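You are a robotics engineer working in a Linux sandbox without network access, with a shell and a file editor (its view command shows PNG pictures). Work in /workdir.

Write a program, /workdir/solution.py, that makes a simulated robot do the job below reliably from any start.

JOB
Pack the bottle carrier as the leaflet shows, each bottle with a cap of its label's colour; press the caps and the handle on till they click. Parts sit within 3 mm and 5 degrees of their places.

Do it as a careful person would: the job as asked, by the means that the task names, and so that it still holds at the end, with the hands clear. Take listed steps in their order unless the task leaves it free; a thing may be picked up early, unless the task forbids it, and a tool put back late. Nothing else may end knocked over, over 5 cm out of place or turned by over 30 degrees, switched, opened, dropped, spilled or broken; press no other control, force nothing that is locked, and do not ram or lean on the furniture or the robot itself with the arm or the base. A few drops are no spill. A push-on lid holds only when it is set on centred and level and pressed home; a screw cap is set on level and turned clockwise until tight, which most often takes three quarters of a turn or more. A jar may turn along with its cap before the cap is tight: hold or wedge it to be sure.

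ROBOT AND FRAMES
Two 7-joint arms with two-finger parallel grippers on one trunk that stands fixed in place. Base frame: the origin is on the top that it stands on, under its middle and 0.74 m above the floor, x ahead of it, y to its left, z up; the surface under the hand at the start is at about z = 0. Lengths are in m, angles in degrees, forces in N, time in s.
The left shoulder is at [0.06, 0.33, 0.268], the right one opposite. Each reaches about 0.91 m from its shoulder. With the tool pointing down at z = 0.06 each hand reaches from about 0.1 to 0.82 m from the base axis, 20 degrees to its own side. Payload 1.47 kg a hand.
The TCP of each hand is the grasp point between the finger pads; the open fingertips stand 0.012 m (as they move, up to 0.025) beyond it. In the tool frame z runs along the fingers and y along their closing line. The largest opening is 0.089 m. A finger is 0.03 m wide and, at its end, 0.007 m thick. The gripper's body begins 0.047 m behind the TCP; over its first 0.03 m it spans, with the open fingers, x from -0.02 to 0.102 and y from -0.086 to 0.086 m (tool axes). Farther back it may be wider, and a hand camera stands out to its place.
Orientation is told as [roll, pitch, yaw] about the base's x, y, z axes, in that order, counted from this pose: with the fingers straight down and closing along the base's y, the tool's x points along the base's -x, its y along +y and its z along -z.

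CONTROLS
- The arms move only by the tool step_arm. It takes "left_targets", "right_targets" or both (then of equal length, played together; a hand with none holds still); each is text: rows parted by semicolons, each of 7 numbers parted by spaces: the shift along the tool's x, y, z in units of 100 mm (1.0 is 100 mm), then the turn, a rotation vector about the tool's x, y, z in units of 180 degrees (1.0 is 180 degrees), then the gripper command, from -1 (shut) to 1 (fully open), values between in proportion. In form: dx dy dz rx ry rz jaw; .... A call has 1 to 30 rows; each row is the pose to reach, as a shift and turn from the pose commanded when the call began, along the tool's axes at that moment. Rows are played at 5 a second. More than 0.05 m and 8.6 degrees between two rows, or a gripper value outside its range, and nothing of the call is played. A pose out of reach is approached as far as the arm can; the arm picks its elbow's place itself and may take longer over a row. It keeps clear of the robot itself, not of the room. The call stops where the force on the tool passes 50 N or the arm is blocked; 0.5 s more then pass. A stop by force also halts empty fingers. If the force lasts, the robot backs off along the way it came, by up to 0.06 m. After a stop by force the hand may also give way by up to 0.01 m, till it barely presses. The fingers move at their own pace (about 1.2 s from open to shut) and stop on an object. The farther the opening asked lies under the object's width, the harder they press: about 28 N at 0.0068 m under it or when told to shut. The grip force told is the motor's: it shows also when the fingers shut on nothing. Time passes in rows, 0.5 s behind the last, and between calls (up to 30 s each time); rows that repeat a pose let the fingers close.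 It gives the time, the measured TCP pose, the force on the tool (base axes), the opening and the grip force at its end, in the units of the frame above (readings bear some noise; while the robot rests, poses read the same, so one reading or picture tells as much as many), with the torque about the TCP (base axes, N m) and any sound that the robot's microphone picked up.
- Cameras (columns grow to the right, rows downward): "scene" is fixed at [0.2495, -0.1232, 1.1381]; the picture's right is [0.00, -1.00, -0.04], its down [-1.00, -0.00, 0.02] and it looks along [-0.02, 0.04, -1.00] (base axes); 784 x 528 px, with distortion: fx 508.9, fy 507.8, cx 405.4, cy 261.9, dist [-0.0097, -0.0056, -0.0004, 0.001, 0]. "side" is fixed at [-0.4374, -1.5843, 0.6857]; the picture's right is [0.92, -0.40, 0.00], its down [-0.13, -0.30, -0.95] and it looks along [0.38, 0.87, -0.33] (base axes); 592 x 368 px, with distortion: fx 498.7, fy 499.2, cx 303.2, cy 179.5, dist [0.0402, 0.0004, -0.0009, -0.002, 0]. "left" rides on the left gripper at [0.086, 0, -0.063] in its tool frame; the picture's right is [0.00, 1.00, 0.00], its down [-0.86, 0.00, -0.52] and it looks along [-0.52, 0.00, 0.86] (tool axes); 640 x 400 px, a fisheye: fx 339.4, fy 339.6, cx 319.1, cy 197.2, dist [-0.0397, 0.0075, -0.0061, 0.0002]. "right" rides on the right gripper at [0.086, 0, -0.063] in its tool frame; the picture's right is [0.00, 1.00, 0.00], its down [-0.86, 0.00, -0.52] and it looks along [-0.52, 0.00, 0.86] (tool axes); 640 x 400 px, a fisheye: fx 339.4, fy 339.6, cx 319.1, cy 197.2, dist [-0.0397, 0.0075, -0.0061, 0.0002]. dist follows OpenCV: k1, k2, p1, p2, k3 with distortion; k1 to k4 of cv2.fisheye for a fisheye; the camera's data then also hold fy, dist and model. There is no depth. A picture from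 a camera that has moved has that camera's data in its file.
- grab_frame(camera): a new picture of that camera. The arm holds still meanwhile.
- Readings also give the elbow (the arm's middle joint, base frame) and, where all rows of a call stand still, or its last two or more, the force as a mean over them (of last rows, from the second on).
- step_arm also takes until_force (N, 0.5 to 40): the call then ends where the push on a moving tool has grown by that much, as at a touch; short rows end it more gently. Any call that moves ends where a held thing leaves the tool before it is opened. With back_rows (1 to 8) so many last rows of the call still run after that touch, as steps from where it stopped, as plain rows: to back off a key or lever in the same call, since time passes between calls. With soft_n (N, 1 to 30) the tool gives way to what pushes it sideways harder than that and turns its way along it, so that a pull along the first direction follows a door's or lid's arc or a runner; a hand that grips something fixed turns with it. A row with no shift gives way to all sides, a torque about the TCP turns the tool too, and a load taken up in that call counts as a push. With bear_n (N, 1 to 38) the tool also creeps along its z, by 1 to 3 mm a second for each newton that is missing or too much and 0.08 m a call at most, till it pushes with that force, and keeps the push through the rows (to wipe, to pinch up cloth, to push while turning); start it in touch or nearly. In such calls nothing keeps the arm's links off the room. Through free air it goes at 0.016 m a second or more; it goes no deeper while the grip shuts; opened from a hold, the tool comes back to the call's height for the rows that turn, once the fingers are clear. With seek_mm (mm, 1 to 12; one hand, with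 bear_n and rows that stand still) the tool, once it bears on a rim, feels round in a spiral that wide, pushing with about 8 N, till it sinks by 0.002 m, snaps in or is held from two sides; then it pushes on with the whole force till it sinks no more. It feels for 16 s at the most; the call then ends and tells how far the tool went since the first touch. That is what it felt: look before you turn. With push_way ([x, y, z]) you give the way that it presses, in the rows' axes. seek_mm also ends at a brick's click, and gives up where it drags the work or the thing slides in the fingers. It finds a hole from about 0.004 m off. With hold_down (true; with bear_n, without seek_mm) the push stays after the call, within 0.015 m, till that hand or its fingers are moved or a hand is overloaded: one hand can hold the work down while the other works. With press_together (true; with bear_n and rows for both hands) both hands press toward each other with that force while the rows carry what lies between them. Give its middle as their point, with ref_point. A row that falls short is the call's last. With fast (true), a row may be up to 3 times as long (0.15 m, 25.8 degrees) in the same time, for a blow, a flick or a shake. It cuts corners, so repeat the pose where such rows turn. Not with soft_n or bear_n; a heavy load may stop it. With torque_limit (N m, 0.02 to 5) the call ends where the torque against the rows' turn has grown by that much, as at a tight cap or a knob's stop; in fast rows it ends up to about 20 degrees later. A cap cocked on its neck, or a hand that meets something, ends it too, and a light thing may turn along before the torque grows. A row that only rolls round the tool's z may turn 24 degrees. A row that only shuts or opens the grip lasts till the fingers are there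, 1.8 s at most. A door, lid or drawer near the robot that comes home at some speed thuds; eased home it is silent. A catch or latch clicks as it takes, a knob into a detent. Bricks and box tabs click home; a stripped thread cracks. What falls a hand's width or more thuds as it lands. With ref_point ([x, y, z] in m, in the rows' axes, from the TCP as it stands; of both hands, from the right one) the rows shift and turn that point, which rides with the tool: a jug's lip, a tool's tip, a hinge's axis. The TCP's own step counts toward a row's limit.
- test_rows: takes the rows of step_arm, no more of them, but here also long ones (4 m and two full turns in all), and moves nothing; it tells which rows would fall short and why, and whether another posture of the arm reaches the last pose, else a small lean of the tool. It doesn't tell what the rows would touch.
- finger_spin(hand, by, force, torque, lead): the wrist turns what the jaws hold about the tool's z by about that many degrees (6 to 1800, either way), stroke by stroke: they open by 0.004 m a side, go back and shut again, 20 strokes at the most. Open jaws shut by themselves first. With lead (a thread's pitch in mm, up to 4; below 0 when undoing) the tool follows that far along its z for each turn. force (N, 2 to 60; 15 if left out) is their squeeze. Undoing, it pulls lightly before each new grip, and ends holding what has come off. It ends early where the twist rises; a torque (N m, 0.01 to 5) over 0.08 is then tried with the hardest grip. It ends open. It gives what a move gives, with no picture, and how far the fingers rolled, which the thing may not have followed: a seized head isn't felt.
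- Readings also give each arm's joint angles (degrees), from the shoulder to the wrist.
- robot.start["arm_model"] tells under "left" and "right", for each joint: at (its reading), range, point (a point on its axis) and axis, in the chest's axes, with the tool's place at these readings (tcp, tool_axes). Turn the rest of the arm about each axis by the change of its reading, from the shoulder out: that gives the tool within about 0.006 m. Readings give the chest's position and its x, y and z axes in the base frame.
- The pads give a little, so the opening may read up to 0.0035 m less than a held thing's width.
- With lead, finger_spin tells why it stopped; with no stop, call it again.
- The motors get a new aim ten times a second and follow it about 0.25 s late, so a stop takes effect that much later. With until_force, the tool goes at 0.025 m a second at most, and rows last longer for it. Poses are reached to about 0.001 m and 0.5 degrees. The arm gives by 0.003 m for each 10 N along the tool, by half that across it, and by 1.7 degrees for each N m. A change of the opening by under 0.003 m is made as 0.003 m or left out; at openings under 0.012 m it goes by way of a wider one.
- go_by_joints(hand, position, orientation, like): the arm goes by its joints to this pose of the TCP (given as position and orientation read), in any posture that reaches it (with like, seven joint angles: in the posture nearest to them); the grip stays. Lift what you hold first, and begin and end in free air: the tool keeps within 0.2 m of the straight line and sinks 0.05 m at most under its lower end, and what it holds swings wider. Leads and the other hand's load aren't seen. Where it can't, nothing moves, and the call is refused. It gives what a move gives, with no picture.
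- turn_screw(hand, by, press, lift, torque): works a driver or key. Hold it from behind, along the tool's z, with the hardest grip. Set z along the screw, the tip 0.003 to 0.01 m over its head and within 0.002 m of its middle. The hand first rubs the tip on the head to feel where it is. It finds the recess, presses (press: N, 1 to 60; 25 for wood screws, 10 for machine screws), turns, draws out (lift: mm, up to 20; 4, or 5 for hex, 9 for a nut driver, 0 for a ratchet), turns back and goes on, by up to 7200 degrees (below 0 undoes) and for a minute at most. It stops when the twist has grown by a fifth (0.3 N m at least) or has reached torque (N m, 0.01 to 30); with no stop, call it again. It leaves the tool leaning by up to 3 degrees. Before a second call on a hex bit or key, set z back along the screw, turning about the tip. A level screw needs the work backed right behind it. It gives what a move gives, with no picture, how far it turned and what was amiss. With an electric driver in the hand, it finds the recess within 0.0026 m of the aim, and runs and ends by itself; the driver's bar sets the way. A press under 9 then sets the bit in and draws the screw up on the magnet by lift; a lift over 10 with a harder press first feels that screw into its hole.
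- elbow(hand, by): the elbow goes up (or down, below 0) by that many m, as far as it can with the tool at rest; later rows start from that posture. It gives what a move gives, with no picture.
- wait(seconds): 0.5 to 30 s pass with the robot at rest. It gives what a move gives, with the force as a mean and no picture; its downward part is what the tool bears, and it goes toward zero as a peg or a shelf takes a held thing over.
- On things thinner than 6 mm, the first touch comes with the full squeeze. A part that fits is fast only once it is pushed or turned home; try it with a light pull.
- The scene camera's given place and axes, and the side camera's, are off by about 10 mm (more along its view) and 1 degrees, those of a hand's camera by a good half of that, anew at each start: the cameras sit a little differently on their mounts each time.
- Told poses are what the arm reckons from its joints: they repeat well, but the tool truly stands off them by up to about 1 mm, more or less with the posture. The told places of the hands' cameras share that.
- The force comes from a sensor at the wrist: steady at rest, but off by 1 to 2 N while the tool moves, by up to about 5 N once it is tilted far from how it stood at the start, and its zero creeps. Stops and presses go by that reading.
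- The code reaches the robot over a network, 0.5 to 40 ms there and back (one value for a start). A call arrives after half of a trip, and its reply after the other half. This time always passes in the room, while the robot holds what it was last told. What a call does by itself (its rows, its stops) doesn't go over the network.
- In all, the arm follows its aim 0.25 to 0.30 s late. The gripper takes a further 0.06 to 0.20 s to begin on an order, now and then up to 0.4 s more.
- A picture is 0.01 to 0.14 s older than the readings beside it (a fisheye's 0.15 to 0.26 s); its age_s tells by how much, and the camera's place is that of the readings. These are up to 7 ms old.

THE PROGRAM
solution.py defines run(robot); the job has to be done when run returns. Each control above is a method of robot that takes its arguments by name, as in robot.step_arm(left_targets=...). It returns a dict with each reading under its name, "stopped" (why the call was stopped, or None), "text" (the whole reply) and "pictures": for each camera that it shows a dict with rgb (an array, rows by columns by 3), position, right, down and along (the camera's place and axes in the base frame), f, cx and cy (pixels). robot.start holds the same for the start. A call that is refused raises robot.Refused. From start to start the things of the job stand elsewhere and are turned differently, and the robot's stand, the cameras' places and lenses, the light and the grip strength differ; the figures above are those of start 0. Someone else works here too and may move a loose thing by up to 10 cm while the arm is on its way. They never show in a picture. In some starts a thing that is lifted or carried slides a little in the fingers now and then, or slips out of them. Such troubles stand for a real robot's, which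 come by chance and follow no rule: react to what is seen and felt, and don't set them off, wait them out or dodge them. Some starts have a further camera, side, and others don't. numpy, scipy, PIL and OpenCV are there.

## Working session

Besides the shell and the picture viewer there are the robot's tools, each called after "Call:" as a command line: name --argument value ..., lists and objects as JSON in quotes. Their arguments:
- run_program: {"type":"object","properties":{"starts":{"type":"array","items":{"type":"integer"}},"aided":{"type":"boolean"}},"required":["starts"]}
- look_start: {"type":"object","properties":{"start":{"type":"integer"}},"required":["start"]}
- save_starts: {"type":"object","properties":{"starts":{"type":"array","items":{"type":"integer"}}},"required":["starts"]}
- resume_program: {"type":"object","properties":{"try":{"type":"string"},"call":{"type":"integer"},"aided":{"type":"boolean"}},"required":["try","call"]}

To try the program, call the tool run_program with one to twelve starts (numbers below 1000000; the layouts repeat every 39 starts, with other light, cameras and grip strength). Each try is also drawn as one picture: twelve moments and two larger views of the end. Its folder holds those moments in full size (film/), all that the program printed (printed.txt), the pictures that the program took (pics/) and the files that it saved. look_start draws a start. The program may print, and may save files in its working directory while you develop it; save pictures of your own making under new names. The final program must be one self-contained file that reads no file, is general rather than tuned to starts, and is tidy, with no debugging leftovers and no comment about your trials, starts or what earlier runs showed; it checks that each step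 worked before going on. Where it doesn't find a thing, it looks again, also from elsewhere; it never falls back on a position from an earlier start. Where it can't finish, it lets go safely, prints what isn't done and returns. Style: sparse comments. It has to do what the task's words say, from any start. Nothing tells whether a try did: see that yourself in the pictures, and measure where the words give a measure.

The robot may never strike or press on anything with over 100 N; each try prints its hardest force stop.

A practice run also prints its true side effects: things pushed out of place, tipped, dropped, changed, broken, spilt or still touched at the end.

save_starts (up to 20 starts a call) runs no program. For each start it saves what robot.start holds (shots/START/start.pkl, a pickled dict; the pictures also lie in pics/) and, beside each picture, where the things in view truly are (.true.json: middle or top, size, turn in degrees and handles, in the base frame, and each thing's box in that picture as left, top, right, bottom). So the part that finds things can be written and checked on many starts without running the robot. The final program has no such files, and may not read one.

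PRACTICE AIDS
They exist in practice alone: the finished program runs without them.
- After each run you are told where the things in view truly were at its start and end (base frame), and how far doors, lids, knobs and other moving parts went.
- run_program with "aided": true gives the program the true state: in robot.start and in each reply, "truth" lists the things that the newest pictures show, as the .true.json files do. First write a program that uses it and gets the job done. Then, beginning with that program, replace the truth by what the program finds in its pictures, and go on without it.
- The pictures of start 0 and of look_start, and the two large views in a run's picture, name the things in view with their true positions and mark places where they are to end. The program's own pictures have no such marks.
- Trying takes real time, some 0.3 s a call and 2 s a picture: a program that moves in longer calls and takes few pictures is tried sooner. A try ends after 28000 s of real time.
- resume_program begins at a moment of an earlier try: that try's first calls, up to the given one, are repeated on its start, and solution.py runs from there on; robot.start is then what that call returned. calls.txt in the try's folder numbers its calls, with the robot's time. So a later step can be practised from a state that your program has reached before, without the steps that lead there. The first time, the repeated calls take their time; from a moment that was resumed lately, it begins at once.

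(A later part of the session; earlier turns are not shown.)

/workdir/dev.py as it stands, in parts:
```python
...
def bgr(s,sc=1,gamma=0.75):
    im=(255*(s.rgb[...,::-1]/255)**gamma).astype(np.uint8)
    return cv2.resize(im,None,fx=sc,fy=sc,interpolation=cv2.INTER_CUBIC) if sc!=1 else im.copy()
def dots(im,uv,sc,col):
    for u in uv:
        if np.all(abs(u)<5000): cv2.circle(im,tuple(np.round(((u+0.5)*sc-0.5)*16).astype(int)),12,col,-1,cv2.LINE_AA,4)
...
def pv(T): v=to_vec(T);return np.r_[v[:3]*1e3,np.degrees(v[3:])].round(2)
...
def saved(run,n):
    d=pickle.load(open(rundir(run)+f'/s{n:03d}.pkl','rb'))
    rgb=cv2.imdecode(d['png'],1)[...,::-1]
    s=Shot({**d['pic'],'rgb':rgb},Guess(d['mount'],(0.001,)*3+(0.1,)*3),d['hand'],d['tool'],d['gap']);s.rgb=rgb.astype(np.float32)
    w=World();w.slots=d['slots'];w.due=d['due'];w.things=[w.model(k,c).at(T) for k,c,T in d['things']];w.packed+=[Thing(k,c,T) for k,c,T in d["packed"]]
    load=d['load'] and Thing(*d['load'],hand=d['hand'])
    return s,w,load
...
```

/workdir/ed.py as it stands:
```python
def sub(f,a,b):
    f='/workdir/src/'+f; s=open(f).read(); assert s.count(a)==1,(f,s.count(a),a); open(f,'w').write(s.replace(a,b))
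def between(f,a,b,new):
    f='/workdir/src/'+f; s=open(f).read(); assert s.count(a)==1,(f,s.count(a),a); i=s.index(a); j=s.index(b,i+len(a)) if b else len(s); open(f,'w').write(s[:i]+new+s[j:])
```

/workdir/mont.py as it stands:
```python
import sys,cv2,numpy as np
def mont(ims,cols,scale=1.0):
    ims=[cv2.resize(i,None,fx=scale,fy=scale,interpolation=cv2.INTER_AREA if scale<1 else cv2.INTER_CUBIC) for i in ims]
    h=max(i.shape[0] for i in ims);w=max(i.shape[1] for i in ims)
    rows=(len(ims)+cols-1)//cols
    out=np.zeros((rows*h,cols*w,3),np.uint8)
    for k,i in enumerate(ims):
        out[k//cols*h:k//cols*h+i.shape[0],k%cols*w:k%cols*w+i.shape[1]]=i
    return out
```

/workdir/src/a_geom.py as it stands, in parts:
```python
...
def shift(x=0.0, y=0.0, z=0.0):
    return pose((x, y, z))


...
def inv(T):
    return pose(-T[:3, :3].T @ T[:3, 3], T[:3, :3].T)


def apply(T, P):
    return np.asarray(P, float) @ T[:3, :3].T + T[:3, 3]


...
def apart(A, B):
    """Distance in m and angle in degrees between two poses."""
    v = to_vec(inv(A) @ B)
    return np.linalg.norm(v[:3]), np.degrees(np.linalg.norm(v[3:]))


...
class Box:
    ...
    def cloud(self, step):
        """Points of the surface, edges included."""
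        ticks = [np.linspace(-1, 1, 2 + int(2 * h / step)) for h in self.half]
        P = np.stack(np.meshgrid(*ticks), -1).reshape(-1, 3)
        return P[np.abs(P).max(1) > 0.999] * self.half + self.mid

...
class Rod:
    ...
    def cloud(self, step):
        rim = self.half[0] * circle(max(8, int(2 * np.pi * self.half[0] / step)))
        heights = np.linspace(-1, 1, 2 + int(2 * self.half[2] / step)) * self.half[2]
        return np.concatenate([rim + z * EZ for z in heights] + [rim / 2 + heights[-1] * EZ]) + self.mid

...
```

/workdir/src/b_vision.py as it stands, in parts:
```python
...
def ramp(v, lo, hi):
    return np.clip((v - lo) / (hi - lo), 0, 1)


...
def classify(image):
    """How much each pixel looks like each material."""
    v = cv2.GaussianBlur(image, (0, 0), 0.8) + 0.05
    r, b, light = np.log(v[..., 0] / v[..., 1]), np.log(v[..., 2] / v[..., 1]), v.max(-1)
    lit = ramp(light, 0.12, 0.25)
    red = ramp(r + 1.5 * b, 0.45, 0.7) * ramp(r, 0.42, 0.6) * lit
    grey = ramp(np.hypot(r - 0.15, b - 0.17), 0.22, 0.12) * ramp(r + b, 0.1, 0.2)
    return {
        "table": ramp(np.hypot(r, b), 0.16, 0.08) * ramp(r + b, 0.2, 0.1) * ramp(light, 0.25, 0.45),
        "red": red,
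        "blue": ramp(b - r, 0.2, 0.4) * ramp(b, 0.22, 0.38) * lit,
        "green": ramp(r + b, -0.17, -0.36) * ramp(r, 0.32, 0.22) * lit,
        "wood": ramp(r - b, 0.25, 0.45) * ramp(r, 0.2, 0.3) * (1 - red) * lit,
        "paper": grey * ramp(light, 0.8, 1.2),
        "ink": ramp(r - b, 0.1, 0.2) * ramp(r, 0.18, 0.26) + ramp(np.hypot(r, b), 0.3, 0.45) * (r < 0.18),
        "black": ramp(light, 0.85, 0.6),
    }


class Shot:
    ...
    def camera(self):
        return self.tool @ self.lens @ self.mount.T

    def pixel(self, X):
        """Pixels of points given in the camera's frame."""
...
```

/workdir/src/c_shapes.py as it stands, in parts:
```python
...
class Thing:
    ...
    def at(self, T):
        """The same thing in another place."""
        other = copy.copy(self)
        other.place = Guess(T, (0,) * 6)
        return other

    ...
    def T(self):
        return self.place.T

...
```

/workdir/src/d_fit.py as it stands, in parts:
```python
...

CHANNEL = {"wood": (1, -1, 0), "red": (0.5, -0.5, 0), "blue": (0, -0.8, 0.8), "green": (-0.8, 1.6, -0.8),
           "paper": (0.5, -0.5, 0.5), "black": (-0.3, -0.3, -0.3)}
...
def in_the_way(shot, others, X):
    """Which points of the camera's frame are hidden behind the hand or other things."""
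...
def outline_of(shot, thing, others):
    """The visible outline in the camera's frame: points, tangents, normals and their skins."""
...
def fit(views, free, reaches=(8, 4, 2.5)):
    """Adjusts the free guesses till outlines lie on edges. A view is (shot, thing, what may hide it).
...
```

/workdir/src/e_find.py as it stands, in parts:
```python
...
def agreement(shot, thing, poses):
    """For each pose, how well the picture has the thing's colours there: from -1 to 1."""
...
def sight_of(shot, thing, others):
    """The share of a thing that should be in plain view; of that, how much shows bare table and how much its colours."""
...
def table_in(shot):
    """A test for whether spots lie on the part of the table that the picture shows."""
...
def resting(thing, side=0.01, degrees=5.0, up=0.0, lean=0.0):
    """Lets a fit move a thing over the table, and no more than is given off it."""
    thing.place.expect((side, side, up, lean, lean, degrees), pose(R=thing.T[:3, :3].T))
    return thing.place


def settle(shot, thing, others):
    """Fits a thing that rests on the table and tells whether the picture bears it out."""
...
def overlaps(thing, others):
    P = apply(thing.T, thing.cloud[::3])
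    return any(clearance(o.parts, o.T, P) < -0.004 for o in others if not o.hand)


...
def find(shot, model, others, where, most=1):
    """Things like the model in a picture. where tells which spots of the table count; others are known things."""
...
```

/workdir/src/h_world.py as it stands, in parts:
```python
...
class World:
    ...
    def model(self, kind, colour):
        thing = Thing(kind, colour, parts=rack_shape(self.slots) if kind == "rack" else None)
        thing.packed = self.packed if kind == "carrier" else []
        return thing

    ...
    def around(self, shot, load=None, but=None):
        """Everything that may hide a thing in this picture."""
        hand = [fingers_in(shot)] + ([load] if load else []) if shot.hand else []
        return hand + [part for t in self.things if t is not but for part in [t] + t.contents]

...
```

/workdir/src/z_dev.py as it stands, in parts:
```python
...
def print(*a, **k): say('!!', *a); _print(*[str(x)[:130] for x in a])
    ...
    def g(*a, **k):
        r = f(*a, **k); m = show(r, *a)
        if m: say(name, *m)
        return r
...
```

Call:
run_program --starts '[19,20,21,22,23,24,25,26]'

```text
start 19: the program ran to its end; ended at 968 s after 657 calls; force stops 0; side effects: none; picture: runs/031_start19/film.png
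truly, at the start (base frame, m): wooden bottle carrier middle [0.295, 0.05, 0.089], turned -90.0 degrees; long divider middle [0.403, -0.184, 0.038], turned -77.0 degrees; short divider middle [0.325, -0.202, 0.038], turned -77.0 degrees; short divider middle [0.364, -0.193, 0.038], turned -77.0 degrees; oil bottle middle [0.394, 0.143, 0.063], turned -5.0 degrees; oil bottle middle [0.226, 0.224, 0.063], turned 50.0 degrees; vinegar bottle middle [0.113, 0.09, 0.063], turned -40.0 degrees; vinegar bottle middle [0.304, 0.291, 0.063], turned -11.0 degrees; must bottle middle [0.091, 0.221, 0.063], turned 13.0 degrees; must bottle middle [0.523, 0.208, 0.063], turned -108.0 degrees; green bottle cap middle [0.193, -0.078, 0.014], turned -29.0 degrees; green bottle cap middle [0.417, 0.085, 0.014], turned 167.0 degrees; red bottle cap middle [0.332, -0.092, 0.014], turned -24.0 degrees; red bottle cap middle [0.322, -0.298, 0.014], turned 49.0 degrees; blue bottle cap middle [0.144, -0.175, 0.014], turned -52.0 degrees; blue bottle cap middle [0.422, -0.011, 0.014], turned -36.0 degrees
truly, at the end (base frame, m): wooden bottle carrier middle [0.297, 0.05, 0.089], turned -90.0 degrees; long divider middle [0.297, 0.05, 0.038], turned -90.0 degrees; short divider middle [0.297, 0.075, 0.038], turned 180.0 degrees; short divider middle [0.298, 0.025, 0.038], turned 180.0 degrees; oil bottle middle [0.273, 0.1, 0.071], turned -5.0 degrees; oil bottle middle [0.323, 0.099, 0.071], turned 125.0 degrees; vinegar bottle middle [0.273, 0.05, 0.071], turned -70.0 degrees; vinegar bottle middle [0.321, 0.05, 0.071], turned -41.0 degrees; must bottle middle [0.321, 0.002, 0.071], turned 148.0 degrees; must bottle middle [0.273, 0.002, 0.071], turned 133.0 degrees; green bottle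 cap middle [0.323, 0.099, 0.124], turned 23.0 degrees; green bottle cap middle [0.273, 0.1, 0.124], turned 122.0 degrees; red bottle cap middle [0.321, 0.05, 0.124], turned 50.0 degrees; red bottle cap middle [0.273, 0.05, 0.124], turned 102.0 degrees; blue bottle cap middle [0.321, 0.002, 0.124], turned -67.0 degrees; blue bottle cap middle [0.273, 0.002, 0.124], turned 2.0 degrees
green cap: the green cap is not where it was
green cap: the green cap is not where it was

start 20: the program ran to its end; ended at 608 s after 407 calls; force stops 0; side effects: bc must1 is still touched; picture: runs/031_start20/film.png
truly, at the start (base frame, m): wooden bottle carrier middle [0.201, -0.178, 0.089], turned -172.0 degrees; long divider middle [0.346, -0.479, 0.038], turned -113.0 degrees; short divider middle [0.273, -0.447, 0.038], turned -113.0 degrees; short divider middle [0.31, -0.463, 0.038], turned -113.0 degrees; oil bottle middle [0.358, -0.264, 0.063], turned 118.0 degrees; oil bottle middle [0.37, -0.09, 0.063], turned -84.0 degrees; vinegar bottle middle [0.3, -0.065, 0.063], turned -129.0 degrees; vinegar bottle middle [0.425, 0.027, 0.063], turned 135.0 degrees; must bottle middle [0.363, -0.186, 0.063], turned -178.0 degrees; must bottle middle [0.165, 0.117, 0.063], turned -143.0 degrees; green bottle cap middle [0.182, -0.344, 0.014], turned -56.0 degrees; green bottle cap middle [0.353, -0.579, 0.014], turned -118.0 degrees; red bottle cap middle [0.259, -0.364, 0.014], turned 115.0 degrees; red bottle cap middle [0.336, -0.628, 0.014], turned 96.0 degrees; blue bottle cap middle [0.145, -0.411, 0.014], turned 142.0 degrees; blue bottle cap middle [0.195, -0.479, 0.014], turned 75.0 degrees
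truly, at the end (base frame, m): wooden bottle carrier middle [0.202, -0.175, 0.089], turned -171.0 degrees; long divider middle [0.202, -0.175, 0.038], turned -171.0 degrees; short divider middle [0.177, -0.179, 0.038], turned 99.0 degrees; short divider middle [0.226, -0.172, 0.038], turned 99.0 degrees; oil bottle middle [0.247, -0.144, 0.071], turned 81.0 degrees; oil bottle middle [0.255, -0.192, 0.071], turned -75.0 degrees; vinegar bottle middle [0.206, -0.199, 0.071], turned -136.0 degrees; vinegar bottle middle [0.197, -0.151, 0.071], turned 114.0 degrees; must bottle middle [0.363, -0.186, 0.063], turned -178.0 degrees; must bottle middle [0.15, -0.157, 0.263], turned -59.0 degrees; green bottle cap middle [0.182, -0.344, 0.014], turned -56.0 degrees; green bottle cap middle [0.353, -0.579, 0.014], turned -118.0 degrees; red bottle cap middle [0.259, -0.364, 0.014], turned 115.0 degrees; red bottle cap middle [0.336, -0.628, 0.014], turned 96.0 degrees; blue bottle cap middle [0.145, -0.411, 0.014], turned 142.0 degrees; blue bottle cap middle [0.195, -0.479, 0.014], turned 75.0 degrees
blue bottle: the left hand fell short
blue bottle: the blue bottle cannot be brought to its seat
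blue bottle: the blue bottle cannot be brought to its seat
blue bottle: the blue bottle cannot be brought to its seat
blue bottle: the blue bottle cannot be brought to its seat

start 21: the program ran to its end; ended at 1075 s after 733 calls; force stops 0; side effects: none; picture: runs/031_start21/film.png
truly, at the start (base frame, m): wooden bottle carrier middle [0.287, -0.103, 0.089], turned -97.0 degrees; long divider middle [0.365, -0.417, 0.038], turned -90.0 degrees; short divider middle [0.285, -0.417, 0.038], turned -90.0 degrees; short divider middle [0.325, -0.417, 0.038], turned -90.0 degrees; oil bottle middle [0.345, 0.039, 0.063], turned -178.0 degrees; oil bottle middle [0.186, 0.057, 0.063], turned 164.0 degrees; vinegar bottle middle [0.277, 0.141, 0.063], turned 124.0 degrees; vinegar bottle middle [0.132, -0.055, 0.063], turned 93.0 degrees; must bottle middle [0.119, 0.169, 0.063], turned -74.0 degrees; must bottle middle [0.227, 0.255, 0.063], turned 107.0 degrees; green bottle cap middle [0.393, -0.116, 0.014], turned 177.0 degrees; green bottle cap middle [0.191, -0.102, 0.014], turned -100.0 degrees; red bottle cap middle [0.369, -0.537, 0.014], turned 88.0 degrees; red bottle cap middle [0.188, -0.53, 0.014], turned 137.0 degrees; blue bottle cap middle [0.211, -0.419, 0.014], turned -166.0 degrees; blue bottle cap middle [0.25, -0.348, 0.014], turned -155.0 degrees
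truly, at the end (base frame, m): wooden bottle carrier middle [0.266, -0.149, 0.089], turned -97.0 degrees; long divider middle [0.266, -0.149, 0.038], turned 83.0 degrees; short divider middle [0.269, -0.124, 0.038], turned -7.0 degrees; short divider middle [0.263, -0.173, 0.038], turned -7.0 degrees; oil bottle middle [0.296, -0.104, 0.071], turned -125.0 degrees; oil bottle middle [0.248, -0.097, 0.071], turned 142.0 degrees; vinegar bottle middle [0.29, -0.151, 0.071], turned 57.0 degrees; vinegar bottle middle [0.241, -0.146, 0.071], turned 116.0 degrees; must bottle middle [0.285, -0.2, 0.071], turned -111.0 degrees; must bottle middle [0.235, -0.193, 0.071], turned -111.0 degrees; green bottle cap middle [0.248, -0.097, 0.124], turned 157.0 degrees; green bottle cap middle [0.296, -0.104, 0.124], turned 16.0 degrees; red bottle cap middle [0.241, -0.146, 0.124], turned 155.0 degrees; red bottle cap middle [0.29, -0.151, 0.124], turned -128.0 degrees; blue bottle cap middle [0.285, -0.2, 0.124], turned -69.0 degrees; blue bottle cap middle [0.235, -0.193, 0.124], turned -133.0 degrees
green cap: the green cap is not where it was
green cap: the green cap is not where it was
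green cap: the green cap is not where it was
handle: the handle did not go in

start 22: the program ran to its end; ended at 875 s after 580 calls; force stops 0; side effects: none; picture: runs/031_start22/film.png
truly, at the start (base frame, m): wooden bottle carrier middle [0.268, -0.185, 0.089], turned -88.0 degrees; long divider middle [0.357, -0.386, 0.038], turned -98.0 degrees; short divider middle [0.278, -0.376, 0.038], turned -98.0 degrees; short divider middle [0.317, -0.381, 0.038], turned -98.0 degrees; oil bottle middle [0.344, 0.121, 0.063], turned -167.0 degrees; oil bottle middle [0.109, -0.008, 0.063], turned 116.0 degrees; vinegar bottle middle [0.306, 0.008, 0.063], turned 176.0 degrees; vinegar bottle middle [0.372, 0.028, 0.063], turned -12.0 degrees; must bottle middle [0.077, -0.186, 0.063], turned -160.0 degrees; must bottle middle [0.039, 0.095, 0.063], turned -63.0 degrees; green bottle cap middle [0.176, -0.683, 0.014], turned 51.0 degrees; green bottle cap middle [0.14, -0.42, 0.014], turned 54.0 degrees; red bottle cap middle [0.189, -0.461, 0.014], turned -163.0 degrees; red bottle cap middle [0.266, -0.539, 0.014], turned 40.0 degrees; blue bottle cap middle [0.201, -0.36, 0.014], turned 152.0 degrees; blue bottle cap middle [0.435, -0.309, 0.014], turned -171.0 degrees
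truly, at the end (base frame, m): wooden bottle carrier middle [0.27, -0.185, 0.089], turned -87.0 degrees; long divider middle [0.27, -0.185, 0.038], turned -87.0 degrees; short divider middle [0.272, -0.209, 0.038], turned 3.0 degrees; short divider middle [0.269, -0.16, 0.038], turned 3.0 degrees; oil bottle middle [0.242, -0.138, 0.071], turned -164.0 degrees; oil bottle middle [0.292, -0.134, 0.071], turned -135.0 degrees; vinegar bottle middle [0.295, -0.184, 0.071], turned 119.0 degrees; vinegar bottle middle [0.246, -0.186, 0.071], turned 51.0 degrees; must bottle middle [0.296, -0.232, 0.071], turned 158.0 degrees; must bottle middle [0.248, -0.234, 0.071], turned -89.0 degrees; green bottle cap middle [0.242, -0.138, 0.124], turned 159.0 degrees; green bottle cap middle [0.292, -0.134, 0.124], turned 59.0 degrees; red bottle cap middle [0.295, -0.184, 0.124], turned -70.0 degrees; red bottle cap middle [0.246, -0.186, 0.124], turned 130.0 degrees; blue bottle cap middle [0.296, -0.232, 0.124], turned -115.0 degrees; blue bottle cap middle [0.248, -0.234, 0.124], turned -153.0 degrees
handle: no hand can take the handle
handle: no hand can take the handle
handle: no hand can take the handle
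handle: no hand can take the handle
handle: no hand can take the handle

start 23: the program ran to its end; ended at 918 s after 630 calls; force stops 0; side effects: none; picture: runs/031_start23/film.png
truly, at the start (base frame, m): wooden bottle carrier middle [0.343, 0.117, 0.089], turned -35.0 degrees; long divider middle [0.411, -0.08, 0.038], turned -96.0 degrees; short divider middle [0.332, -0.072, 0.038], turned -96.0 degrees; short divider middle [0.371, -0.076, 0.038], turned -96.0 degrees; oil bottle middle [0.473, 0.38, 0.063], turned -161.0 degrees; oil bottle middle [0.34, 0.267, 0.063], turned 106.0 degrees; vinegar bottle middle [0.46, 0.28, 0.063], turned -162.0 degrees; vinegar bottle middle [0.306, 0.374, 0.063], turned 77.0 degrees; must bottle middle [0.166, 0.538, 0.063], turned 135.0 degrees; must bottle middle [0.18, 0.191, 0.063], turned 78.0 degrees; green bottle cap middle [0.226, -0.014, 0.014], turned -176.0 degrees; green bottle cap middle [0.288, -0.258, 0.014], turned -13.0 degrees; red bottle cap middle [0.284, -0.018, 0.014], turned 170.0 degrees; red bottle cap middle [0.113, 0.115, 0.014], turned -90.0 degrees; blue bottle cap middle [0.17, 0.286, 0.014], turned -116.0 degrees; blue bottle cap middle [0.513, -0.16, 0.014], turned 170.0 degrees
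truly, at the end (base frame, m): wooden bottle carrier middle [0.343, 0.118, 0.089], turned -35.0 degrees; long divider middle [0.343, 0.118, 0.038], turned -35.0 degrees; short divider middle [0.323, 0.132, 0.038], turned -125.0 degrees; short divider middle [0.364, 0.104, 0.038], turned -125.0 degrees; oil bottle middle [0.317, 0.167, 0.071], turned 179.0 degrees; oil bottle middle [0.289, 0.126, 0.071], turned 54.0 degrees; vinegar bottle middle [0.358, 0.137, 0.071], turned -153.0 degrees; vinegar bottle middle [0.33, 0.098, 0.071], turned 11.0 degrees; must bottle middle [0.368, 0.069, 0.071], turned 69.0 degrees; must bottle middle [0.398, 0.109, 0.071], turned 58.0 degrees; green bottle cap middle [0.289, 0.126, 0.124], turned -152.0 degrees; green bottle cap middle [0.317, 0.167, 0.124], turned 27.0 degrees; red bottle cap middle [0.33, 0.098, 0.124], turned -166.0 degrees; red bottle cap middle [0.358, 0.137, 0.124], turned -116.0 degrees; blue bottle cap middle [0.398, 0.109, 0.124], turned 11.0 degrees; blue bottle cap middle [0.368, 0.069, 0.124], turned 164.0 degrees

start 24: the program ran to its end; ended at 1718 s after 1251 calls; force stops 0; side effects: bc handle is still touched; picture: runs/031_start24/film.png
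truly, at the start (base frame, m): wooden bottle carrier middle [0.304, 0.076, 0.089], turned 171.0 degrees; long divider middle [0.426, -0.206, 0.038], turned -92.0 degrees; short divider middle [0.346, -0.204, 0.038], turned -92.0 degrees; short divider middle [0.386, -0.205, 0.038], turned -92.0 degrees; oil bottle middle [0.266, 0.291, 0.063], turned 101.0 degrees; oil bottle middle [0.18, 0.29, 0.063], turned -171.0 degrees; vinegar bottle middle [0.395, 0.464, 0.063], turned -79.0 degrees; vinegar bottle middle [0.244, -0.089, 0.063], turned -77.0 degrees; must bottle middle [0.494, 0.327, 0.063], turned 4.0 degrees; must bottle middle [0.158, 0.068, 0.063], turned -134.0 degrees; green bottle cap middle [0.186, -0.179, 0.014], turned -95.0 degrees; green bottle cap middle [0.302, -0.132, 0.014], turned 137.0 degrees; red bottle cap middle [0.39, -0.045, 0.014], turned -158.0 degrees; red bottle cap middle [0.136, -0.25, 0.014], turned -62.0 degrees; blue bottle cap middle [0.246, -0.161, 0.014], turned -173.0 degrees; blue bottle cap middle [0.478, -0.271, 0.014], turned -77.0 degrees
truly, at the end (base frame, m): wooden bottle carrier middle [0.306, 0.078, 0.089], turned 170.0 degrees; long divider middle [0.306, 0.078, 0.038], turned 170.0 degrees; short divider middle [0.282, 0.082, 0.038], turned -100.0 degrees; short divider middle [0.33, 0.074, 0.038], turned -100.0 degrees; oil bottle middle [0.254, 0.063, 0.071], turned 168.0 degrees; oil bottle middle [0.263, 0.11, 0.071], turned -150.0 degrees; vinegar bottle middle [0.311, 0.102, 0.071], turned -163.0 degrees; vinegar bottle middle [0.303, 0.053, 0.071], turned -43.0 degrees; must bottle middle [0.35, 0.045, 0.071], turned 24.0 degrees; must bottle middle [0.359, 0.094, 0.071], turned -54.0 degrees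; green bottle cap middle [0.263, 0.11, 0.124], turned -49.0 degrees; green bottle cap middle [0.254, 0.063, 0.124], turned 136.0 degrees; red bottle cap middle [0.303, 0.053, 0.124], turned -168.0 degrees; red bottle cap middle [0.311, 0.102, 0.124], turned -99.0 degrees; blue bottle cap middle [0.359, 0.094, 0.124], turned 147.0 degrees; blue bottle cap middle [0.35, 0.045, 0.124], turned -57.0 degrees
green cap: the green cap was not found where it was looked for
green cap: the green cap was not found where it was looked for
green cap: the green cap was not found where it was looked for
red cap: the red cap is not where it was
handle: the carrier was not found where it was looked for
handle: the carrier was not found where it was looked for
handle: the carrier was not found where it was looked for
handle: the carrier was not found where it was looked for
handle: the carrier was not found where it was looked for

start 25: the program ran to its end; ended at 2368 s after 1839 calls; force stops 0; side effects: none; picture: runs/031_start25/film.png
truly, at the start (base frame, m): wooden bottle carrier middle [0.287, 0.025, 0.089], turned 179.0 degrees; long divider middle [0.373, -0.127, 0.038], turned -92.0 degrees; short divider middle [0.293, -0.125, 0.038], turned -92.0 degrees; short divider middle [0.333, -0.126, 0.038], turned -92.0 degrees; oil bottle middle [0.26, 0.259, 0.063], turned -51.0 degrees; oil bottle middle [0.27, 0.503, 0.063], turned 38.0 degrees; vinegar bottle middle [0.261, 0.184, 0.063], turned -129.0 degrees; vinegar bottle middle [0.132, 0.132, 0.063], turned -58.0 degrees; must bottle middle [0.059, 0.223, 0.063], turned 85.0 degrees; must bottle middle [0.374, 0.407, 0.063], turned 9.0 degrees; green bottle cap middle [0.068, -0.143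, 0.014], turned -14.0 degrees; green bottle cap middle [0.106, -0.191, 0.014], turned 121.0 degrees; red bottle cap middle [0.457, -0.171, 0.014], turned 155.0 degrees; red bottle cap middle [0.304, -0.233, 0.014], turned 46.0 degrees; blue bottle cap middle [0.168, -0.339, 0.014], turned -80.0 degrees; blue bottle cap middle [0.203, -0.204, 0.014], turned -42.0 degrees
truly, at the end (base frame, m): wooden bottle carrier middle [0.365, 0.042, 0.089], turned 180.0 degrees; long divider middle [0.365, 0.041, 0.038], turned 180.0 degrees; short divider middle [0.389, 0.041, 0.038], turned -90.0 degrees; short divider middle [0.34, 0.042, 0.038], turned -90.0 degrees; oil bottle middle [0.413, 0.017, 0.071], turned -20.0 degrees; oil bottle middle [0.413, 0.065, 0.071], turned -37.0 degrees; vinegar bottle middle [0.364, 0.065, 0.071], turned -84.0 degrees; vinegar bottle middle [0.364, 0.016, 0.071], turned -29.0 degrees; must bottle middle [0.316, 0.016, 0.071], turned 144.0 degrees; must bottle middle [0.316, 0.066, 0.071], turned 22.0 degrees; green bottle cap middle [0.225, 0.144, 0.014], turned -4.0 degrees; green bottle cap middle [0.413, 0.065, 0.124], turned 165.0 degrees; red bottle cap middle [0.364, 0.016, 0.124], turned -146.0 degrees; red bottle cap middle [0.364, 0.065, 0.124], turned 77.0 degrees; blue bottle cap middle [0.316, 0.016, 0.124], turned -90.0 degrees; blue bottle cap middle [0.316, 0.066, 0.124], turned -12.0 degrees
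green cap: the left arm stopped: stopped in row 6 (left hand): the held thing left the tool; the commanded pose is now the measure
green cap: the green cap left the fingers
green cap: no green cap was found
green cap: no green cap was found
green cap: no green cap was found
green cap: no green cap was found
green cap: no green cap was found
blue cap: the left hand fell short

start 26: the program ran to its end; ended at 2261 s after 1610 calls; force stops 0; side effects: bc handle is still touched; picture: runs/031_start26/film.png
truly, at the start (base frame, m): wooden bottle carrier middle [0.244, -0.293, 0.089], turned 94.0 degrees; long divider middle [0.426, -0.634, 0.038], turned -119.0 degrees; short divider middle [0.356, -0.596, 0.038], turned -119.0 degrees; short divider middle [0.391, -0.615, 0.038], turned -119.0 degrees; oil bottle middle [0.141, -0.217, 0.063], turned 86.0 degrees; oil bottle middle [0.26, -0.076, 0.063], turned 39.0 degrees; vinegar bottle middle [0.195, 0.007, 0.063], turned 26.0 degrees; vinegar bottle middle [0.059, -0.206, 0.063], turned -169.0 degrees; must bottle middle [0.423, -0.218, 0.063], turned -11.0 degrees; must bottle middle [0.06, -0.097, 0.063], turned 72.0 degrees; green bottle cap middle [0.236, -0.629, 0.014], turned 125.0 degrees; green bottle cap middle [0.258, -0.44, 0.014], turned 98.0 degrees; red bottle cap middle [0.391, -0.447, 0.014], turned 144.0 degrees; red bottle cap middle [0.19, -0.478, 0.014], turned -25.0 degrees; blue bottle cap middle [0.084, -0.546, 0.014], turned -82.0 degrees; blue bottle cap middle [0.157, -0.526, 0.014], turned 177.0 degrees
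truly, at the end (base frame, m): wooden bottle carrier middle [0.247, -0.292, 0.089], turned 95.0 degrees; long divider middle [0.247, -0.293, 0.038], turned -85.0 degrees; short divider middle [0.245, -0.268, 0.038], turned 5.0 degrees; short divider middle [0.249, -0.317, 0.038], turned 5.0 degrees; oil bottle middle [0.267, -0.242, 0.071], turned 1.0 degrees; oil bottle middle [0.219, -0.246, 0.071], turned 57.0 degrees; vinegar bottle middle [0.223, -0.294, 0.071], turned -44.0 degrees; vinegar bottle middle [0.272, -0.29, 0.071], turned 135.0 degrees; must bottle middle [0.227, -0.343, 0.071], turned -81.0 degrees; must bottle middle [0.275, -0.339, 0.071], turned 32.0 degrees; green bottle cap middle [0.219, -0.246, 0.124], turned -143.0 degrees; green bottle cap middle [0.267, -0.242, 0.124], turned 103.0 degrees; red bottle cap middle [0.223, -0.294, 0.124], turned 163.0 degrees; red bottle cap middle [0.272, -0.29, 0.124], turned 4.0 degrees; blue bottle cap middle [0.275, -0.339, 0.124], turned 57.0 degrees; blue bottle cap middle [0.227, -0.343, 0.124], turned -164.0 degrees
red cap: the red cap is not where it was
handle: the carrier was not found where it was looked for
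handle: the carrier was not found where it was looked for
handle: the carrier was not found where it was looked for
handle: the carrier was not found where it was looked for
handle: the carrier was not found where it was looked for
```

```bash
cd /workdir && cd runs && for s in 19 21 24 26; do echo "== $s"; grep -B4 -E 'not where it was|not found where' 031_start$s/log.txt | grep -v elbow | cut -c1-150 | head -14; done
```

```text
== 19
[367 t548 p51]    push 0.0 at [-1.39  0.63  1.89] rot [ 0.   -0.14 -0.02] F [ 0.37 -0.25  0.1 ] M [-0.02 -0.03  0.  ]
[368 t549 p51] grip 0.027 0.0273 0.1
[369 t550 p51] pack green cap
[373 t558 p52] go_over ===== green cap left gcap(417,85) [  0.43 -34.46   0.03   4.46   0.  ]
[377 t567 p53] !! green cap: the green cap is not where it was
--
[418 t624 p59] see None +gcap(213,-69)
[431 t641 p60] see left ~gcap(192,-80)24
[435 t645 p61] go_over ===== green cap left gcap(192,-79) [  0.43 -72.07   0.03  -2.96  -0.  ]
[439 t655 p62] !! green cap: the green cap is not where it was
== 21
[385 t561 p52]    push 0.0 at [ 0.17  1.16 -0.43] rot [-0.06 -0.01  0.22] F [ 0.26 -0.11  0.3 ] M [ 0.02  0.04 -0.02]
[386 t563 p52] grip 0.027 0.0272 0.0
[387 t565 p52] pack green cap
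[391 t571 p53] go_over ===== green cap left gcap(393,-117) [  0.56 -53.26   0.03   8.26   0.  ]
[395 t580 p54] !! green cap: the green cap is not where it was
[396 t582 p54] pack green cap
[400 t587 p55] go_over ===== green cap left gcap(393,-116) [  0.56 -53.26   0.03  -6.74   0.  ]
[404 t596 p56] !! green cap: the green cap is not where it was
[405 t598 p56] pack green cap
[409 t602 p57] go_over ===== green cap left gcap(394,-116) [  0.56 -53.24   0.03   8.24   0.  ]
[413 t612 p58] !! green cap: the green cap is not where it was
== 24
[474 t671 p60] see left -gcap(195,-205)
[486 t686 p61] see None +gcap(194,-205)
[487 t686 p61]    test_rows left hand would fall short: row 29, 30 (row 29: the arm would meet the other arm; short by 0.029 m and 0.0 degrees; anothe
[500 t705 p62] see left -gcap(194,-205)
[500 t705 p62] !! green cap: the green cap was not found where it was looked for
--
[605 t836 p69] see None +gcap(195,-206)
[608 t841 p69]    test_rows left hand would fall short: row 29, 30 (row 29: the arm would meet the other arm; short by 0.029 m and 0.0 degrees; anothe
[609 t841 p69]    test_rows left hand would fall short: row 29, 30 (row 29: the arm would meet the other arm; short by 0.008 m and 0.0 degrees; anothe
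[624 t860 p70] see left -gcap(195,-206)
[624 t860 p70] !! green cap: the green cap was not found where it was looked for
--
[729 t988 p77] see None +gcap(192,-204)
[732 t993 p77]    test_rows left hand would fall short: row 29, 30 (row 29: the arm would meet the other arm; short by 0.02 m and 0.0 degrees; another
== 26
[484 t744 p67]    heard snap
[485 t745 p67] grip 0.032 0.0319 0.0
[486 t746 p67] pack red cap
[491 t754 p68] go_over ===== red cap right rcap(190,-478) [  0.2  -48.74   0.03   3.74 -10.  ]
[495 t764 p69] !! red cap: the red cap is not where it was
--
[711 t1072 p98] see right +car(247,-293)
[715 t1077 p99] check_load 0.69 [-31.55   0.09  24.88   0.     0.35  -0.18] 0.0239
[765 t1141 p106] see right +car(246,-291)
[770 t1148 p107] check_load 0.69 [-31.58   0.11  25.02   0.     0.4   -0.18] 0.0239
[770 t1148 p107] !! handle: the carrier was not found where it was looked for
--
[930 t1359 p130] see right +car(247,-291)
[935 t1367 p131] check_load 0.69 [-31.59   0.12  25.16   0.     0.62  -0.21] 0.0239
```

```bash
cd /workdir/runs && echo == 20; grep -B5 -A8 -m1 'fell short' 031_start20/log.txt | cut -c1-220; echo == 22; grep -E 'prepare|han\(' 031_start22/log.txt | cut -c1-330; tail -8 031_start22/log.txt | cut -c1-200; echo == 25; grep -B4 -A8 -m1 'held thing' 031_start25/log.txt | cut -c1-200
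```

```text
== 20
[354 t534 p43]    elbow left 0.3 [-0.077, 0.461, 0.497]
[356 t535 p44] go_over ===== blue bottle left bbot(164,118) [  0.24 -63.95   0.13   3.95  -0.  ]
[360 t544 p45] measure blue bottle [-0.23  0.1   0.22  0.   -0.01  0.  ]
[363 t548 p45] grip 0 0.0187 27.6
[370 t556 p46] check_load 0.67 [  0.23   0.29 125.44  -0.1   -0.19   0.  ] 0.0187
[374 t563 p46] !! blue bottle: the left hand fell short
[375 t564 p46] pack blue bottle
[376 t564 p46]    test_rows left hand would fall short: row 5 (row 5: the arm would meet the other arm; short by 0.123 m and 0.0 degrees; no clear posture reaches the last pose f
[379 t570 p46]    test_rows left hand would fall short: row 2 (row 2: the arm would meet the other arm; short by 0.014 m and 5.0 degrees; another posture of the arm reaches the l
[382 t575 p46]    test_rows left hand would fall short: row 7 (row 7: the arm would meet the other arm; short by 0.117 m and 0.0 degrees; another posture of the arm reaches the l
[383 t575 p46]    test_rows left hand would fall short: row 9 (row 9: the arm would meet the other arm; short by 0.123 m and 0.0 degrees; no clear posture reaches the last pose f
[383 t575 p46] !! blue bottle: the blue bottle cannot be brought to its seat
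[383 t575 p46] pack blue bottle
[384 t575 p46]    test_rows left hand would fall short: row 5 (row 5: the arm would meet the other arm; short by 0.123 m and 0.0 degrees; no clear posture reaches the last pose f
== 22
[4 t2 p2] see left +lea(483,-279) +car(269,-185) +rac(318,-380) +gbot(346,122) +rbot(373,28) +rbot(308,9) +bcap(436,-309) +han(384,-151)
[90 t104 p15] prepare None lea(483,-279) car(267,-186) rac(316,-382) gbot(343,123) rbot(373,31) rbot(307,10) bcap(435,-309) han(382,-151) gcap(175,-685) gcap(139,-420) rcap(189,-461) rcap(266,-540) bcap(201,-361) gbot(107,-8) bbot(37,95) bbot(76,-187)
[577 t868 p75] !! handle: no hand can take the handle
[577 t868 p75] pack handle
[577 t868 p75] !! handle: no hand can take the handle
[577 t868 p75] pack handle
[577 t868 p75] !! handle: no hand can take the handle
[577 t868 p75] pack handle
[577 t868 p75] !! handle: no hand can take the handle
[580 t875 p75] end cpu 58
== 25
[387 t563 p53] go_over ===== green cap left gcap(68,-143) [  0.47 -88.82   0.03 -46.22  10.  ]
[391 t572 p54] measure green cap [-0.6   0.22 -0.35 -0.    0.   -0.  ]
[394 t576 p54] grip 0 0.024 28.3
[397 t580 p54]    heard thud
[397 t580 p54] !! green cap: the left arm stopped: stopped in row 6 (left hand): the held thing left the tool; the commanded pose is now the measured one
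[397 t580 p54] pack green cap
[403 t585 p55] LOST green cap [413.72  66.3  200.45] 0.0 None
[403 t585 p55] !! green cap: the green cap left the fingers
[403 t585 p55] pack green cap
[409 t594 p55]    elbow left 0.3 [0.026, 0.3479, 0.5629]
[413 t599 p55]    elbow left 0.3 [0.0251, 0.32, 0.564]
[419 t609 p55]    elbow right 0.3 [-0.0333, -0.4157, 0.5381]
[422 t611 p56] go_over ===== green cap right gcap(106,-192) [  0.15  71.54   0.03   3.38 -20.  ]
```

```bash
cd /workdir && cat > t37.py <<'EOF'
from dev import *
ims=[]
for run,n in (('31.19',53),('31.21',54),('31.26',69),('31.24',62)):
    s,w,load=saved(run,n); al=w.around(s,load); im=bgr(s,1)
    for t in al:
        if t.kind in('cap','fingers'):
            X=outline_of(s,t,al)[0]; dots(im,s.pixel(X),1,(255,255,0) if not t.hand else (255,0,255))
    caps=[t for t in w.things if t.kind=='cap']; t=min(caps,key=lambda t:np.linalg.norm(t.T[:3,3]-s.base[:3,3]))
    tr=t.at(t.T); print(run,fit([(s,tr,w.around(s,but=t))],[resting(tr,0.003,0,0.0006,0.05)],(10,5,2.5)),pv(inv(t.T)@tr.T))
    ims.append(im)
cv2.imwrite('v/a.png',np.vstack([np.hstack(ims[:2]),np.hstack(ims[2:])]))
EOF
python t37.py
```

```text
31.19 [(np.float32(0.0), 1)] [ 0.  0.  0. -0. -0. -0.]
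31.21 [(np.float32(0.11072686), 32)] [ 0.68 -0.68 -0.04  0.    0.   -0.  ]
31.26 [(np.float32(0.0), 112)] [0. 0. 0. 0. 0. 0.]
31.24 [(np.float32(0.0), 52)] [0. 0. 0. 0. 0. 0.]
```

View /workdir/v/a.png

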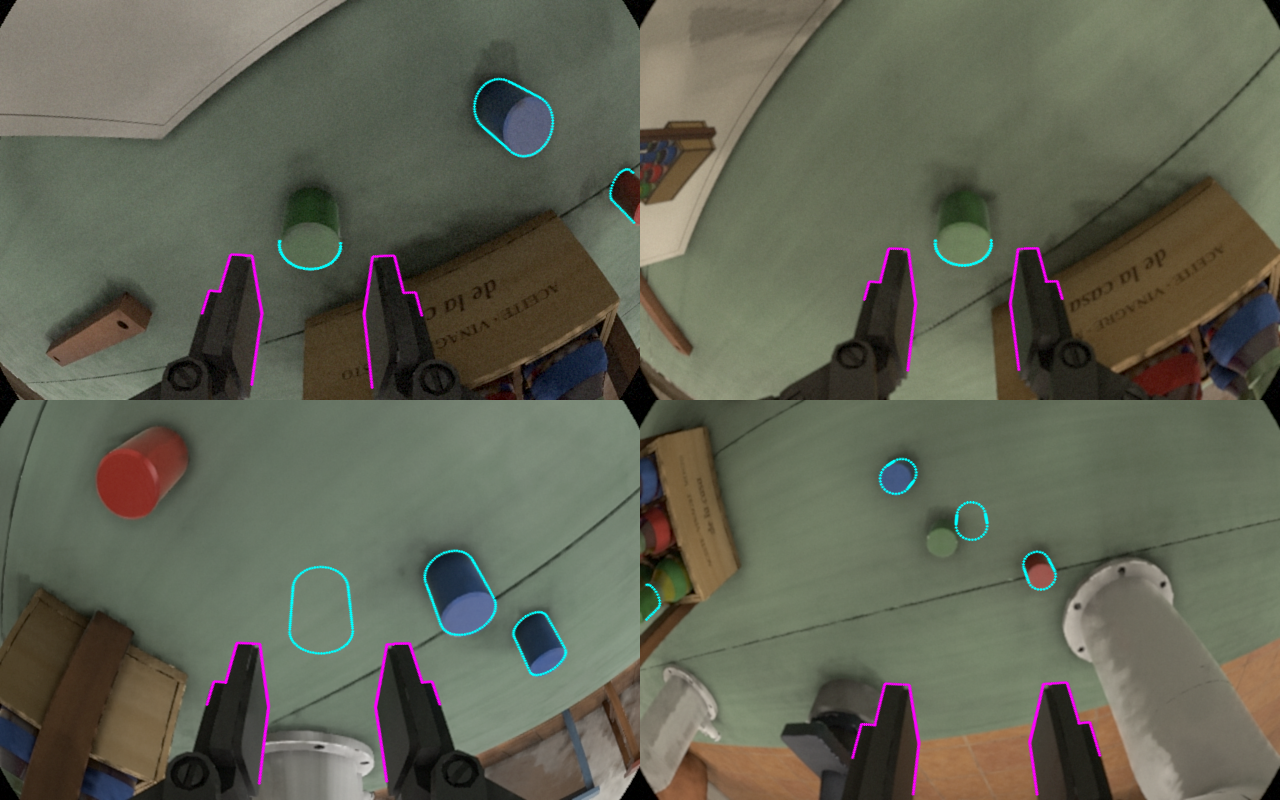

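```bash
cd /workdir && cat > t37.py <<'EOF'
from dev import *
for run,n in (('31.19',53),('31.21',54)):
    s,w,load=saved(run,n); al=w.around(s,load)
    caps=[t for t in w.things if t.kind=='cap']; t=min(caps,key=lambda t:np.linalg.norm(t.T[:3,3]-s.base[:3,3]))
    X=outline_of(s,t,[])[0]
    for o in al:
        if o is not t and in_the_way(s,[o],99*X).any(): print(run,o,pv(o.T),in_the_way(s,[o],X).mean(),in_the_way(s,[o],99*X).mean())
s,w,load=saved('31.24',62)
v=cv2.GaussianBlur(s.image,(0,0),0.8)+0.05
for name,(x,y) in dict(top=(301,142),side=(303,123),table=(330,150),table2=(270,150)).items():
    p=v[y-2:y+3,x-2:x+3].mean((0,1)); print(name,p,np.log(p[0]/p[1]),np.log(p[2]/p[1]),{k:round(float(s.looks[k][y,x]),2) for k in('green','table')})
t=w.model('cap','green').at(shift(0.186,-0.179)); print(agreement(s,t,t.T[None])); print(settle(s,t,w.around(s)),t.merit,pv(t.T))
EOF
python t37.py
```

```text
31.19 green cap [417.31  84.86  -0.     0.    -0.     0.01] 0.06542056074766354 0.7850467289719626
31.21 green cap [ 393.35 -116.52    0.     -0.      0.     -0.  ] 0.0 0.7835051546391752
top [0.92 1.02 0.87] -0.10649201 -0.15637805 {'green': 0.51, 'table': 0.0}
side [0.36 0.43 0.34] -0.17760283 -0.2439719 {'green': 1.0, 'table': 0.0}
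table [0.91 0.9  0.9 ] 0.008046119 0.00024351492 {'green': 0.0, 'table': 1.0}
table2 [0.96 0.95 0.95] 0.010034354 0.0041175834 {'green': 0.0, 'table': 1.0}
[0.44]
False 0.10425229937621988 [ 185.03 -180.22   -0.     -0.      0.      0.  ]
```

```bash
cd /workdir && export OMP_NUM_THREADS=1; cat > t38.py <<'EOF'
from dev import *
import dev
from multiprocessing import Pool
LAY=pickle.load(open('lay.pkl','rb'))
def one(d):
    k=int(d.split('start')[1]); run=f"{int(d[5:8])}.{k}"; out=[]
    for f in sorted(glob.glob(d+'/s0*.pkl'))[2::2]:
        n=int(f[-7:-4]); s,w,load=saved(run,n)
        if len(w.packed)>8: break
        w.things=[t for t in w.things if (t.kind,t.colour)!=('cap','green')]
        al=w.around(s,load); eye=s.camera[:3,3]; table=table_in(s)
        true=[w.model('cap','green').at(T) for q,c,T in LAY[k%39] if (q,c)==('cap','green')]
        got=find(s,w.model('cap','green'),al,lambda P: table(P)&(np.linalg.norm(P-eye,axis=1)<0.62),2)
        for t in true:
            if np.linalg.norm(t.T[:3,3]-eye)<0.5 and sight_of(s,t,al)[0]>0.9:
                m=[g for g in got if apart(g.T,t.T)[0]<0.012]
                out.append(('hit' if m else 'miss',run,n,m[0].merit if m else 0))
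        out+=[('false',run,n,g.merit,(g.T[:2,3]*1e3).round()) for g in got if min(apart(g.T,t.T)[0] for t in true)>0.02]
    return out
if __name__=='__main__':
    ds=sorted(glob.glob('runs/03[01]_*')+glob.glob('runs/028_*'))
    R=sum(Pool(2).map(one,ds),[]); C=collections.Counter(r[0] for r in R); print(C, 'merit',np.percentile([r[3] for r in R if r[0]=='hit'],[5,25,50]))
    print('miss',collections.Counter(r[1] for r in R if r[0]=='miss')); print([(r[1],r[2],round(float(r[3]),2),*map(int,r[4])) for r in R if r[0]=='false'][:14])
EOF
time python t38.py; cat > e.py <<'EOF'
from ed import *
sub('b_vision.py','ramp(r + b, -0.17, -0.36)','ramp(r + b, -0.11, -0.25)')
sub('d_fit.py','"green": (-0.8, 1.6, -0.8)','"green": (-1.2, 2.4, -1.2)')
sub('e_find.py',"P = apply(thing.T, thing.cloud[::3])","P = apply(thing.T, np.r_[thing.cloud[::3], [part.mid for part in thing.parts]])")
EOF
python e.py; python t38.py
```

```text
Counter({'hit': 148, 'miss': 21, 'false': 6}) merit [0.31 0.6  0.78]
miss Counter({'28.33': 3, '30.16': 3, '31.23': 3, '28.10': 2, '31.21': 2, '31.22': 2, '31.24': 2, '31.26': 2, '31.19': 1, '31.20': 1})
[('28.10', 7, 0.64, 224, 215), ('28.33', 9, 0.49, 164, 98), ('30.16', 9, 0.41, 149, 713), ('31.19', 7, 0.6, 218, 258), ('31.20', 3, 0.95, 174, -363), ('31.26', 7, 0.66, 128, -194)]
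Counter({'hit': 163, 'miss': 6, 'false': 6}) merit [0.47 0.72 0.86]
miss Counter({'28.10': 2, '28.33': 1, '31.20': 1, '31.22': 1, '31.24': 1})
[('28.10', 7, 0.64, 220, 219), ('28.33', 9, 0.5, 164, 98), ('31.19', 7, 0.65, 218, 253), ('31.20', 3, 0.99, 175, -363), ('31.22', 51, 0.32, 183, -664), ('31.26', 7, 0.56, 126, -193)]
real	0m16.344s
user	0m27.407s
sys	0m0.471s
```

```bash
cd /workdir && export OMP_NUM_THREADS=1; sed -i 's/ramp(r + b, -0.11, -0.25)/ramp(r + b, -0.09, -0.21)/' src/b_vision.py; python t38.py; cat t26.py | head -30; python t26.py 2>&1 | tail -12 | cut -c1-250
```

```text
Counter({'hit': 162, 'false': 9, 'miss': 7}) merit [0.56 0.76 0.89]
miss Counter({'28.10': 2, '30.16': 2, '28.33': 1, '31.22': 1, '31.24': 1})
[('28.10', 7, 0.64, 220, 218), ('28.33', 9, 0.5, 164, 98), ('30.16', 9, 0.43, 147, 716), ('30.16', 9, 0.48, 159, 697), ('31.19', 7, 0.65, 218, 253), ('31.20', 3, 0.99, 175, -363), ('31.20', 7, 0.26, 160, 229), ('31.26', 7, 0.57, 126, -193), ('31.26', 33, 0.33, 236, -608)]
from dev import *
from multiprocessing import Pool
NAME={'oil bottle':('bottle','green'),'vinegar bottle':('bottle','red'),'must bottle':('bottle','blue'),'wooden bottle carrier':('carrier',None)}
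def key(n):
    if n in NAME: return NAME[n]
    if 'cap' in n: return ('cap',n.split()[0])
    if 'handle' in n: return ('handle',None)
    if n=='short divider': return ('rack',None)
def one(k):
    out=[]
    for cam in ('left','right','scene'):
        s=start_shot(k,cam)
        if s.hand: s.mount=Guess(np.eye(4),(0.004,0.004,0.009,0.5,0.5,0.5)); seat_camera(s)
        w=World(); w.see(s)
        for t in w.things:
            if t.kind=='leaflet': out.append((k,cam,'leaflet',0,t.merit)); continue
            d=[np.hypot(*(np.array(u['centre'][:2])-t.T[:2,3])) for u in s.truth if key(u['name'])==(t.kind,t.colour)]
            out.append((k,cam,str(t),min(d) if d else -1,t.merit))
    return out
if __name__=='__main__':
    R=sum(Pool(2).map(one,range(39)),[])
    import collections
    print(collections.Counter((r[1]=='scene',r[2].split()[-1]) for r in R if r[3]<(0.05 if r[1]=='scene' else 0.02)))
    for r in R:
        if r[3]>=(0.05 if r[1]=='scene' else 0.02) : print(r)
(9, 'left', 'green cap', np.float64(0.577989851156717), np.float64(0.49864552818046426))
(11, 'right', 'red cap', np.float64(0.39556593046819444), np.float64(0.4374119962913207))
(13, 'left', 'red cap', np.float64(0.4664509204034627), np.float64(0.31208526408683446))
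(15, 'scene', 'red cap', np.float64(0.1714735555486481), np.float64(0.2750909311010282))
(17, 'left', 'green cap', np.float64(0.6117660034324907), np.float64(0.7127676009791991))
(18, 'scene', 'blue bottle', np.float64(0.05099859699880618), np.float64(0.40621627785926134))
(28, 'right', 'blue cap', np.float64(0.43159147318093366), np.float64(0.3437127125335741))
(30, 'left', 'carrier', np.float64(0.0353864113025535), np.float64(0.4056266802861365))
(30, 'right', 'green cap', np.float64(0.3852405694591264), np.float64(0.5697396694814307))
(31, 'left', 'carrier', np.float64(0.0749481061704911), np.float64(0.4128565914640924))
(31, 'right', 'green cap', np.float64(0.5523315870050364), np.float64(0.28967229614268053))
(37, 'right', 'carrier', np.float64(0.07380935005896475), np.float64(0.40553693705100835))
```

```bash
cd /workdir && grep -n -A12 -m1 'go_over ===== handle' runs/031_start24/log.txt | cut -c1-140; grep -n -A9 -m1 'go_over ===== handle' runs/031_start26/log.txt | cut -c1-140
```

```text
277:[1017 t1395 p105] go_over ===== handle left han(335,339) [  0.28  -3.86   0.03 -82.8   -0.  ]
278-[1021 t1404 p106] measure handle [-0.32  0.6   1.08 -0.   -0.01  0.04]
279-[1024 t1408 p106] grip 0 0.024 28.2
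280-[1029 t1414 p107] check_load 0.72 [-29.35   0.23  25.18  -0.18  -1.21   0.03] 0.024
281-[1034 t1421 p108] see None +car(310,56)
282-[1040 t1430 p109] check_load 0.61 [-29.15   0.27  26.51  -0.27   0.38   0.05] 0.024
283-[1045 t1436 p110] see None +car(309,56)
284-[1057 t1449 p111] check_load 0.8 [-29.3   -0.04  25.19  -0.16  -1.08   0.1 ] 0.024
285-[1068 t1461 p112] see None +car(310,56)
286-[1074 t1470 p113] check_load 0.64 [-29.08   0.15  26.71  -0.23   0.74   0.13] 0.024
287-[1074 t1470 p113] !! handle: the carrier was not found where it was looked for
288-[1074 t1470 p113] pack handle
289-[1079 t1478 p114] see None +car(309,56)
218:[602 t926 p83] go_over ===== handle right han(452,-20) [  0.52  36.59   0.03 -34.12   0.  ]
219-[606 t934 p84] measure handle [ 0.86 -0.    0.33 -0.   -0.01 -0.03]
220-[609 t938 p84] grip 0 0.0239 28.2
221-[613 t944 p84]    elbow right 0.3 [-0.022, -0.3031, 0.5529]
222-[616 t947 p85] check_load 0.68 [-31.52   0.08  25.08   0.     0.1   -0.11] 0.0239
223-[636 t979 p87]    elbow right 0.3 [0.0079, -0.3601, 0.5598]
224-[643 t988 p88]    elbow right 0.3 [-0.008, -0.333, 0.5579]
225-[669 t1014 p92] see right +car(247,-291)
226-[674 t1022 p93] check_load 0.69 [-31.6    0.1   25.     0.     0.32  -0.16] 0.0239
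227-[711 t1072 p98] see right +car(247,-293)
```

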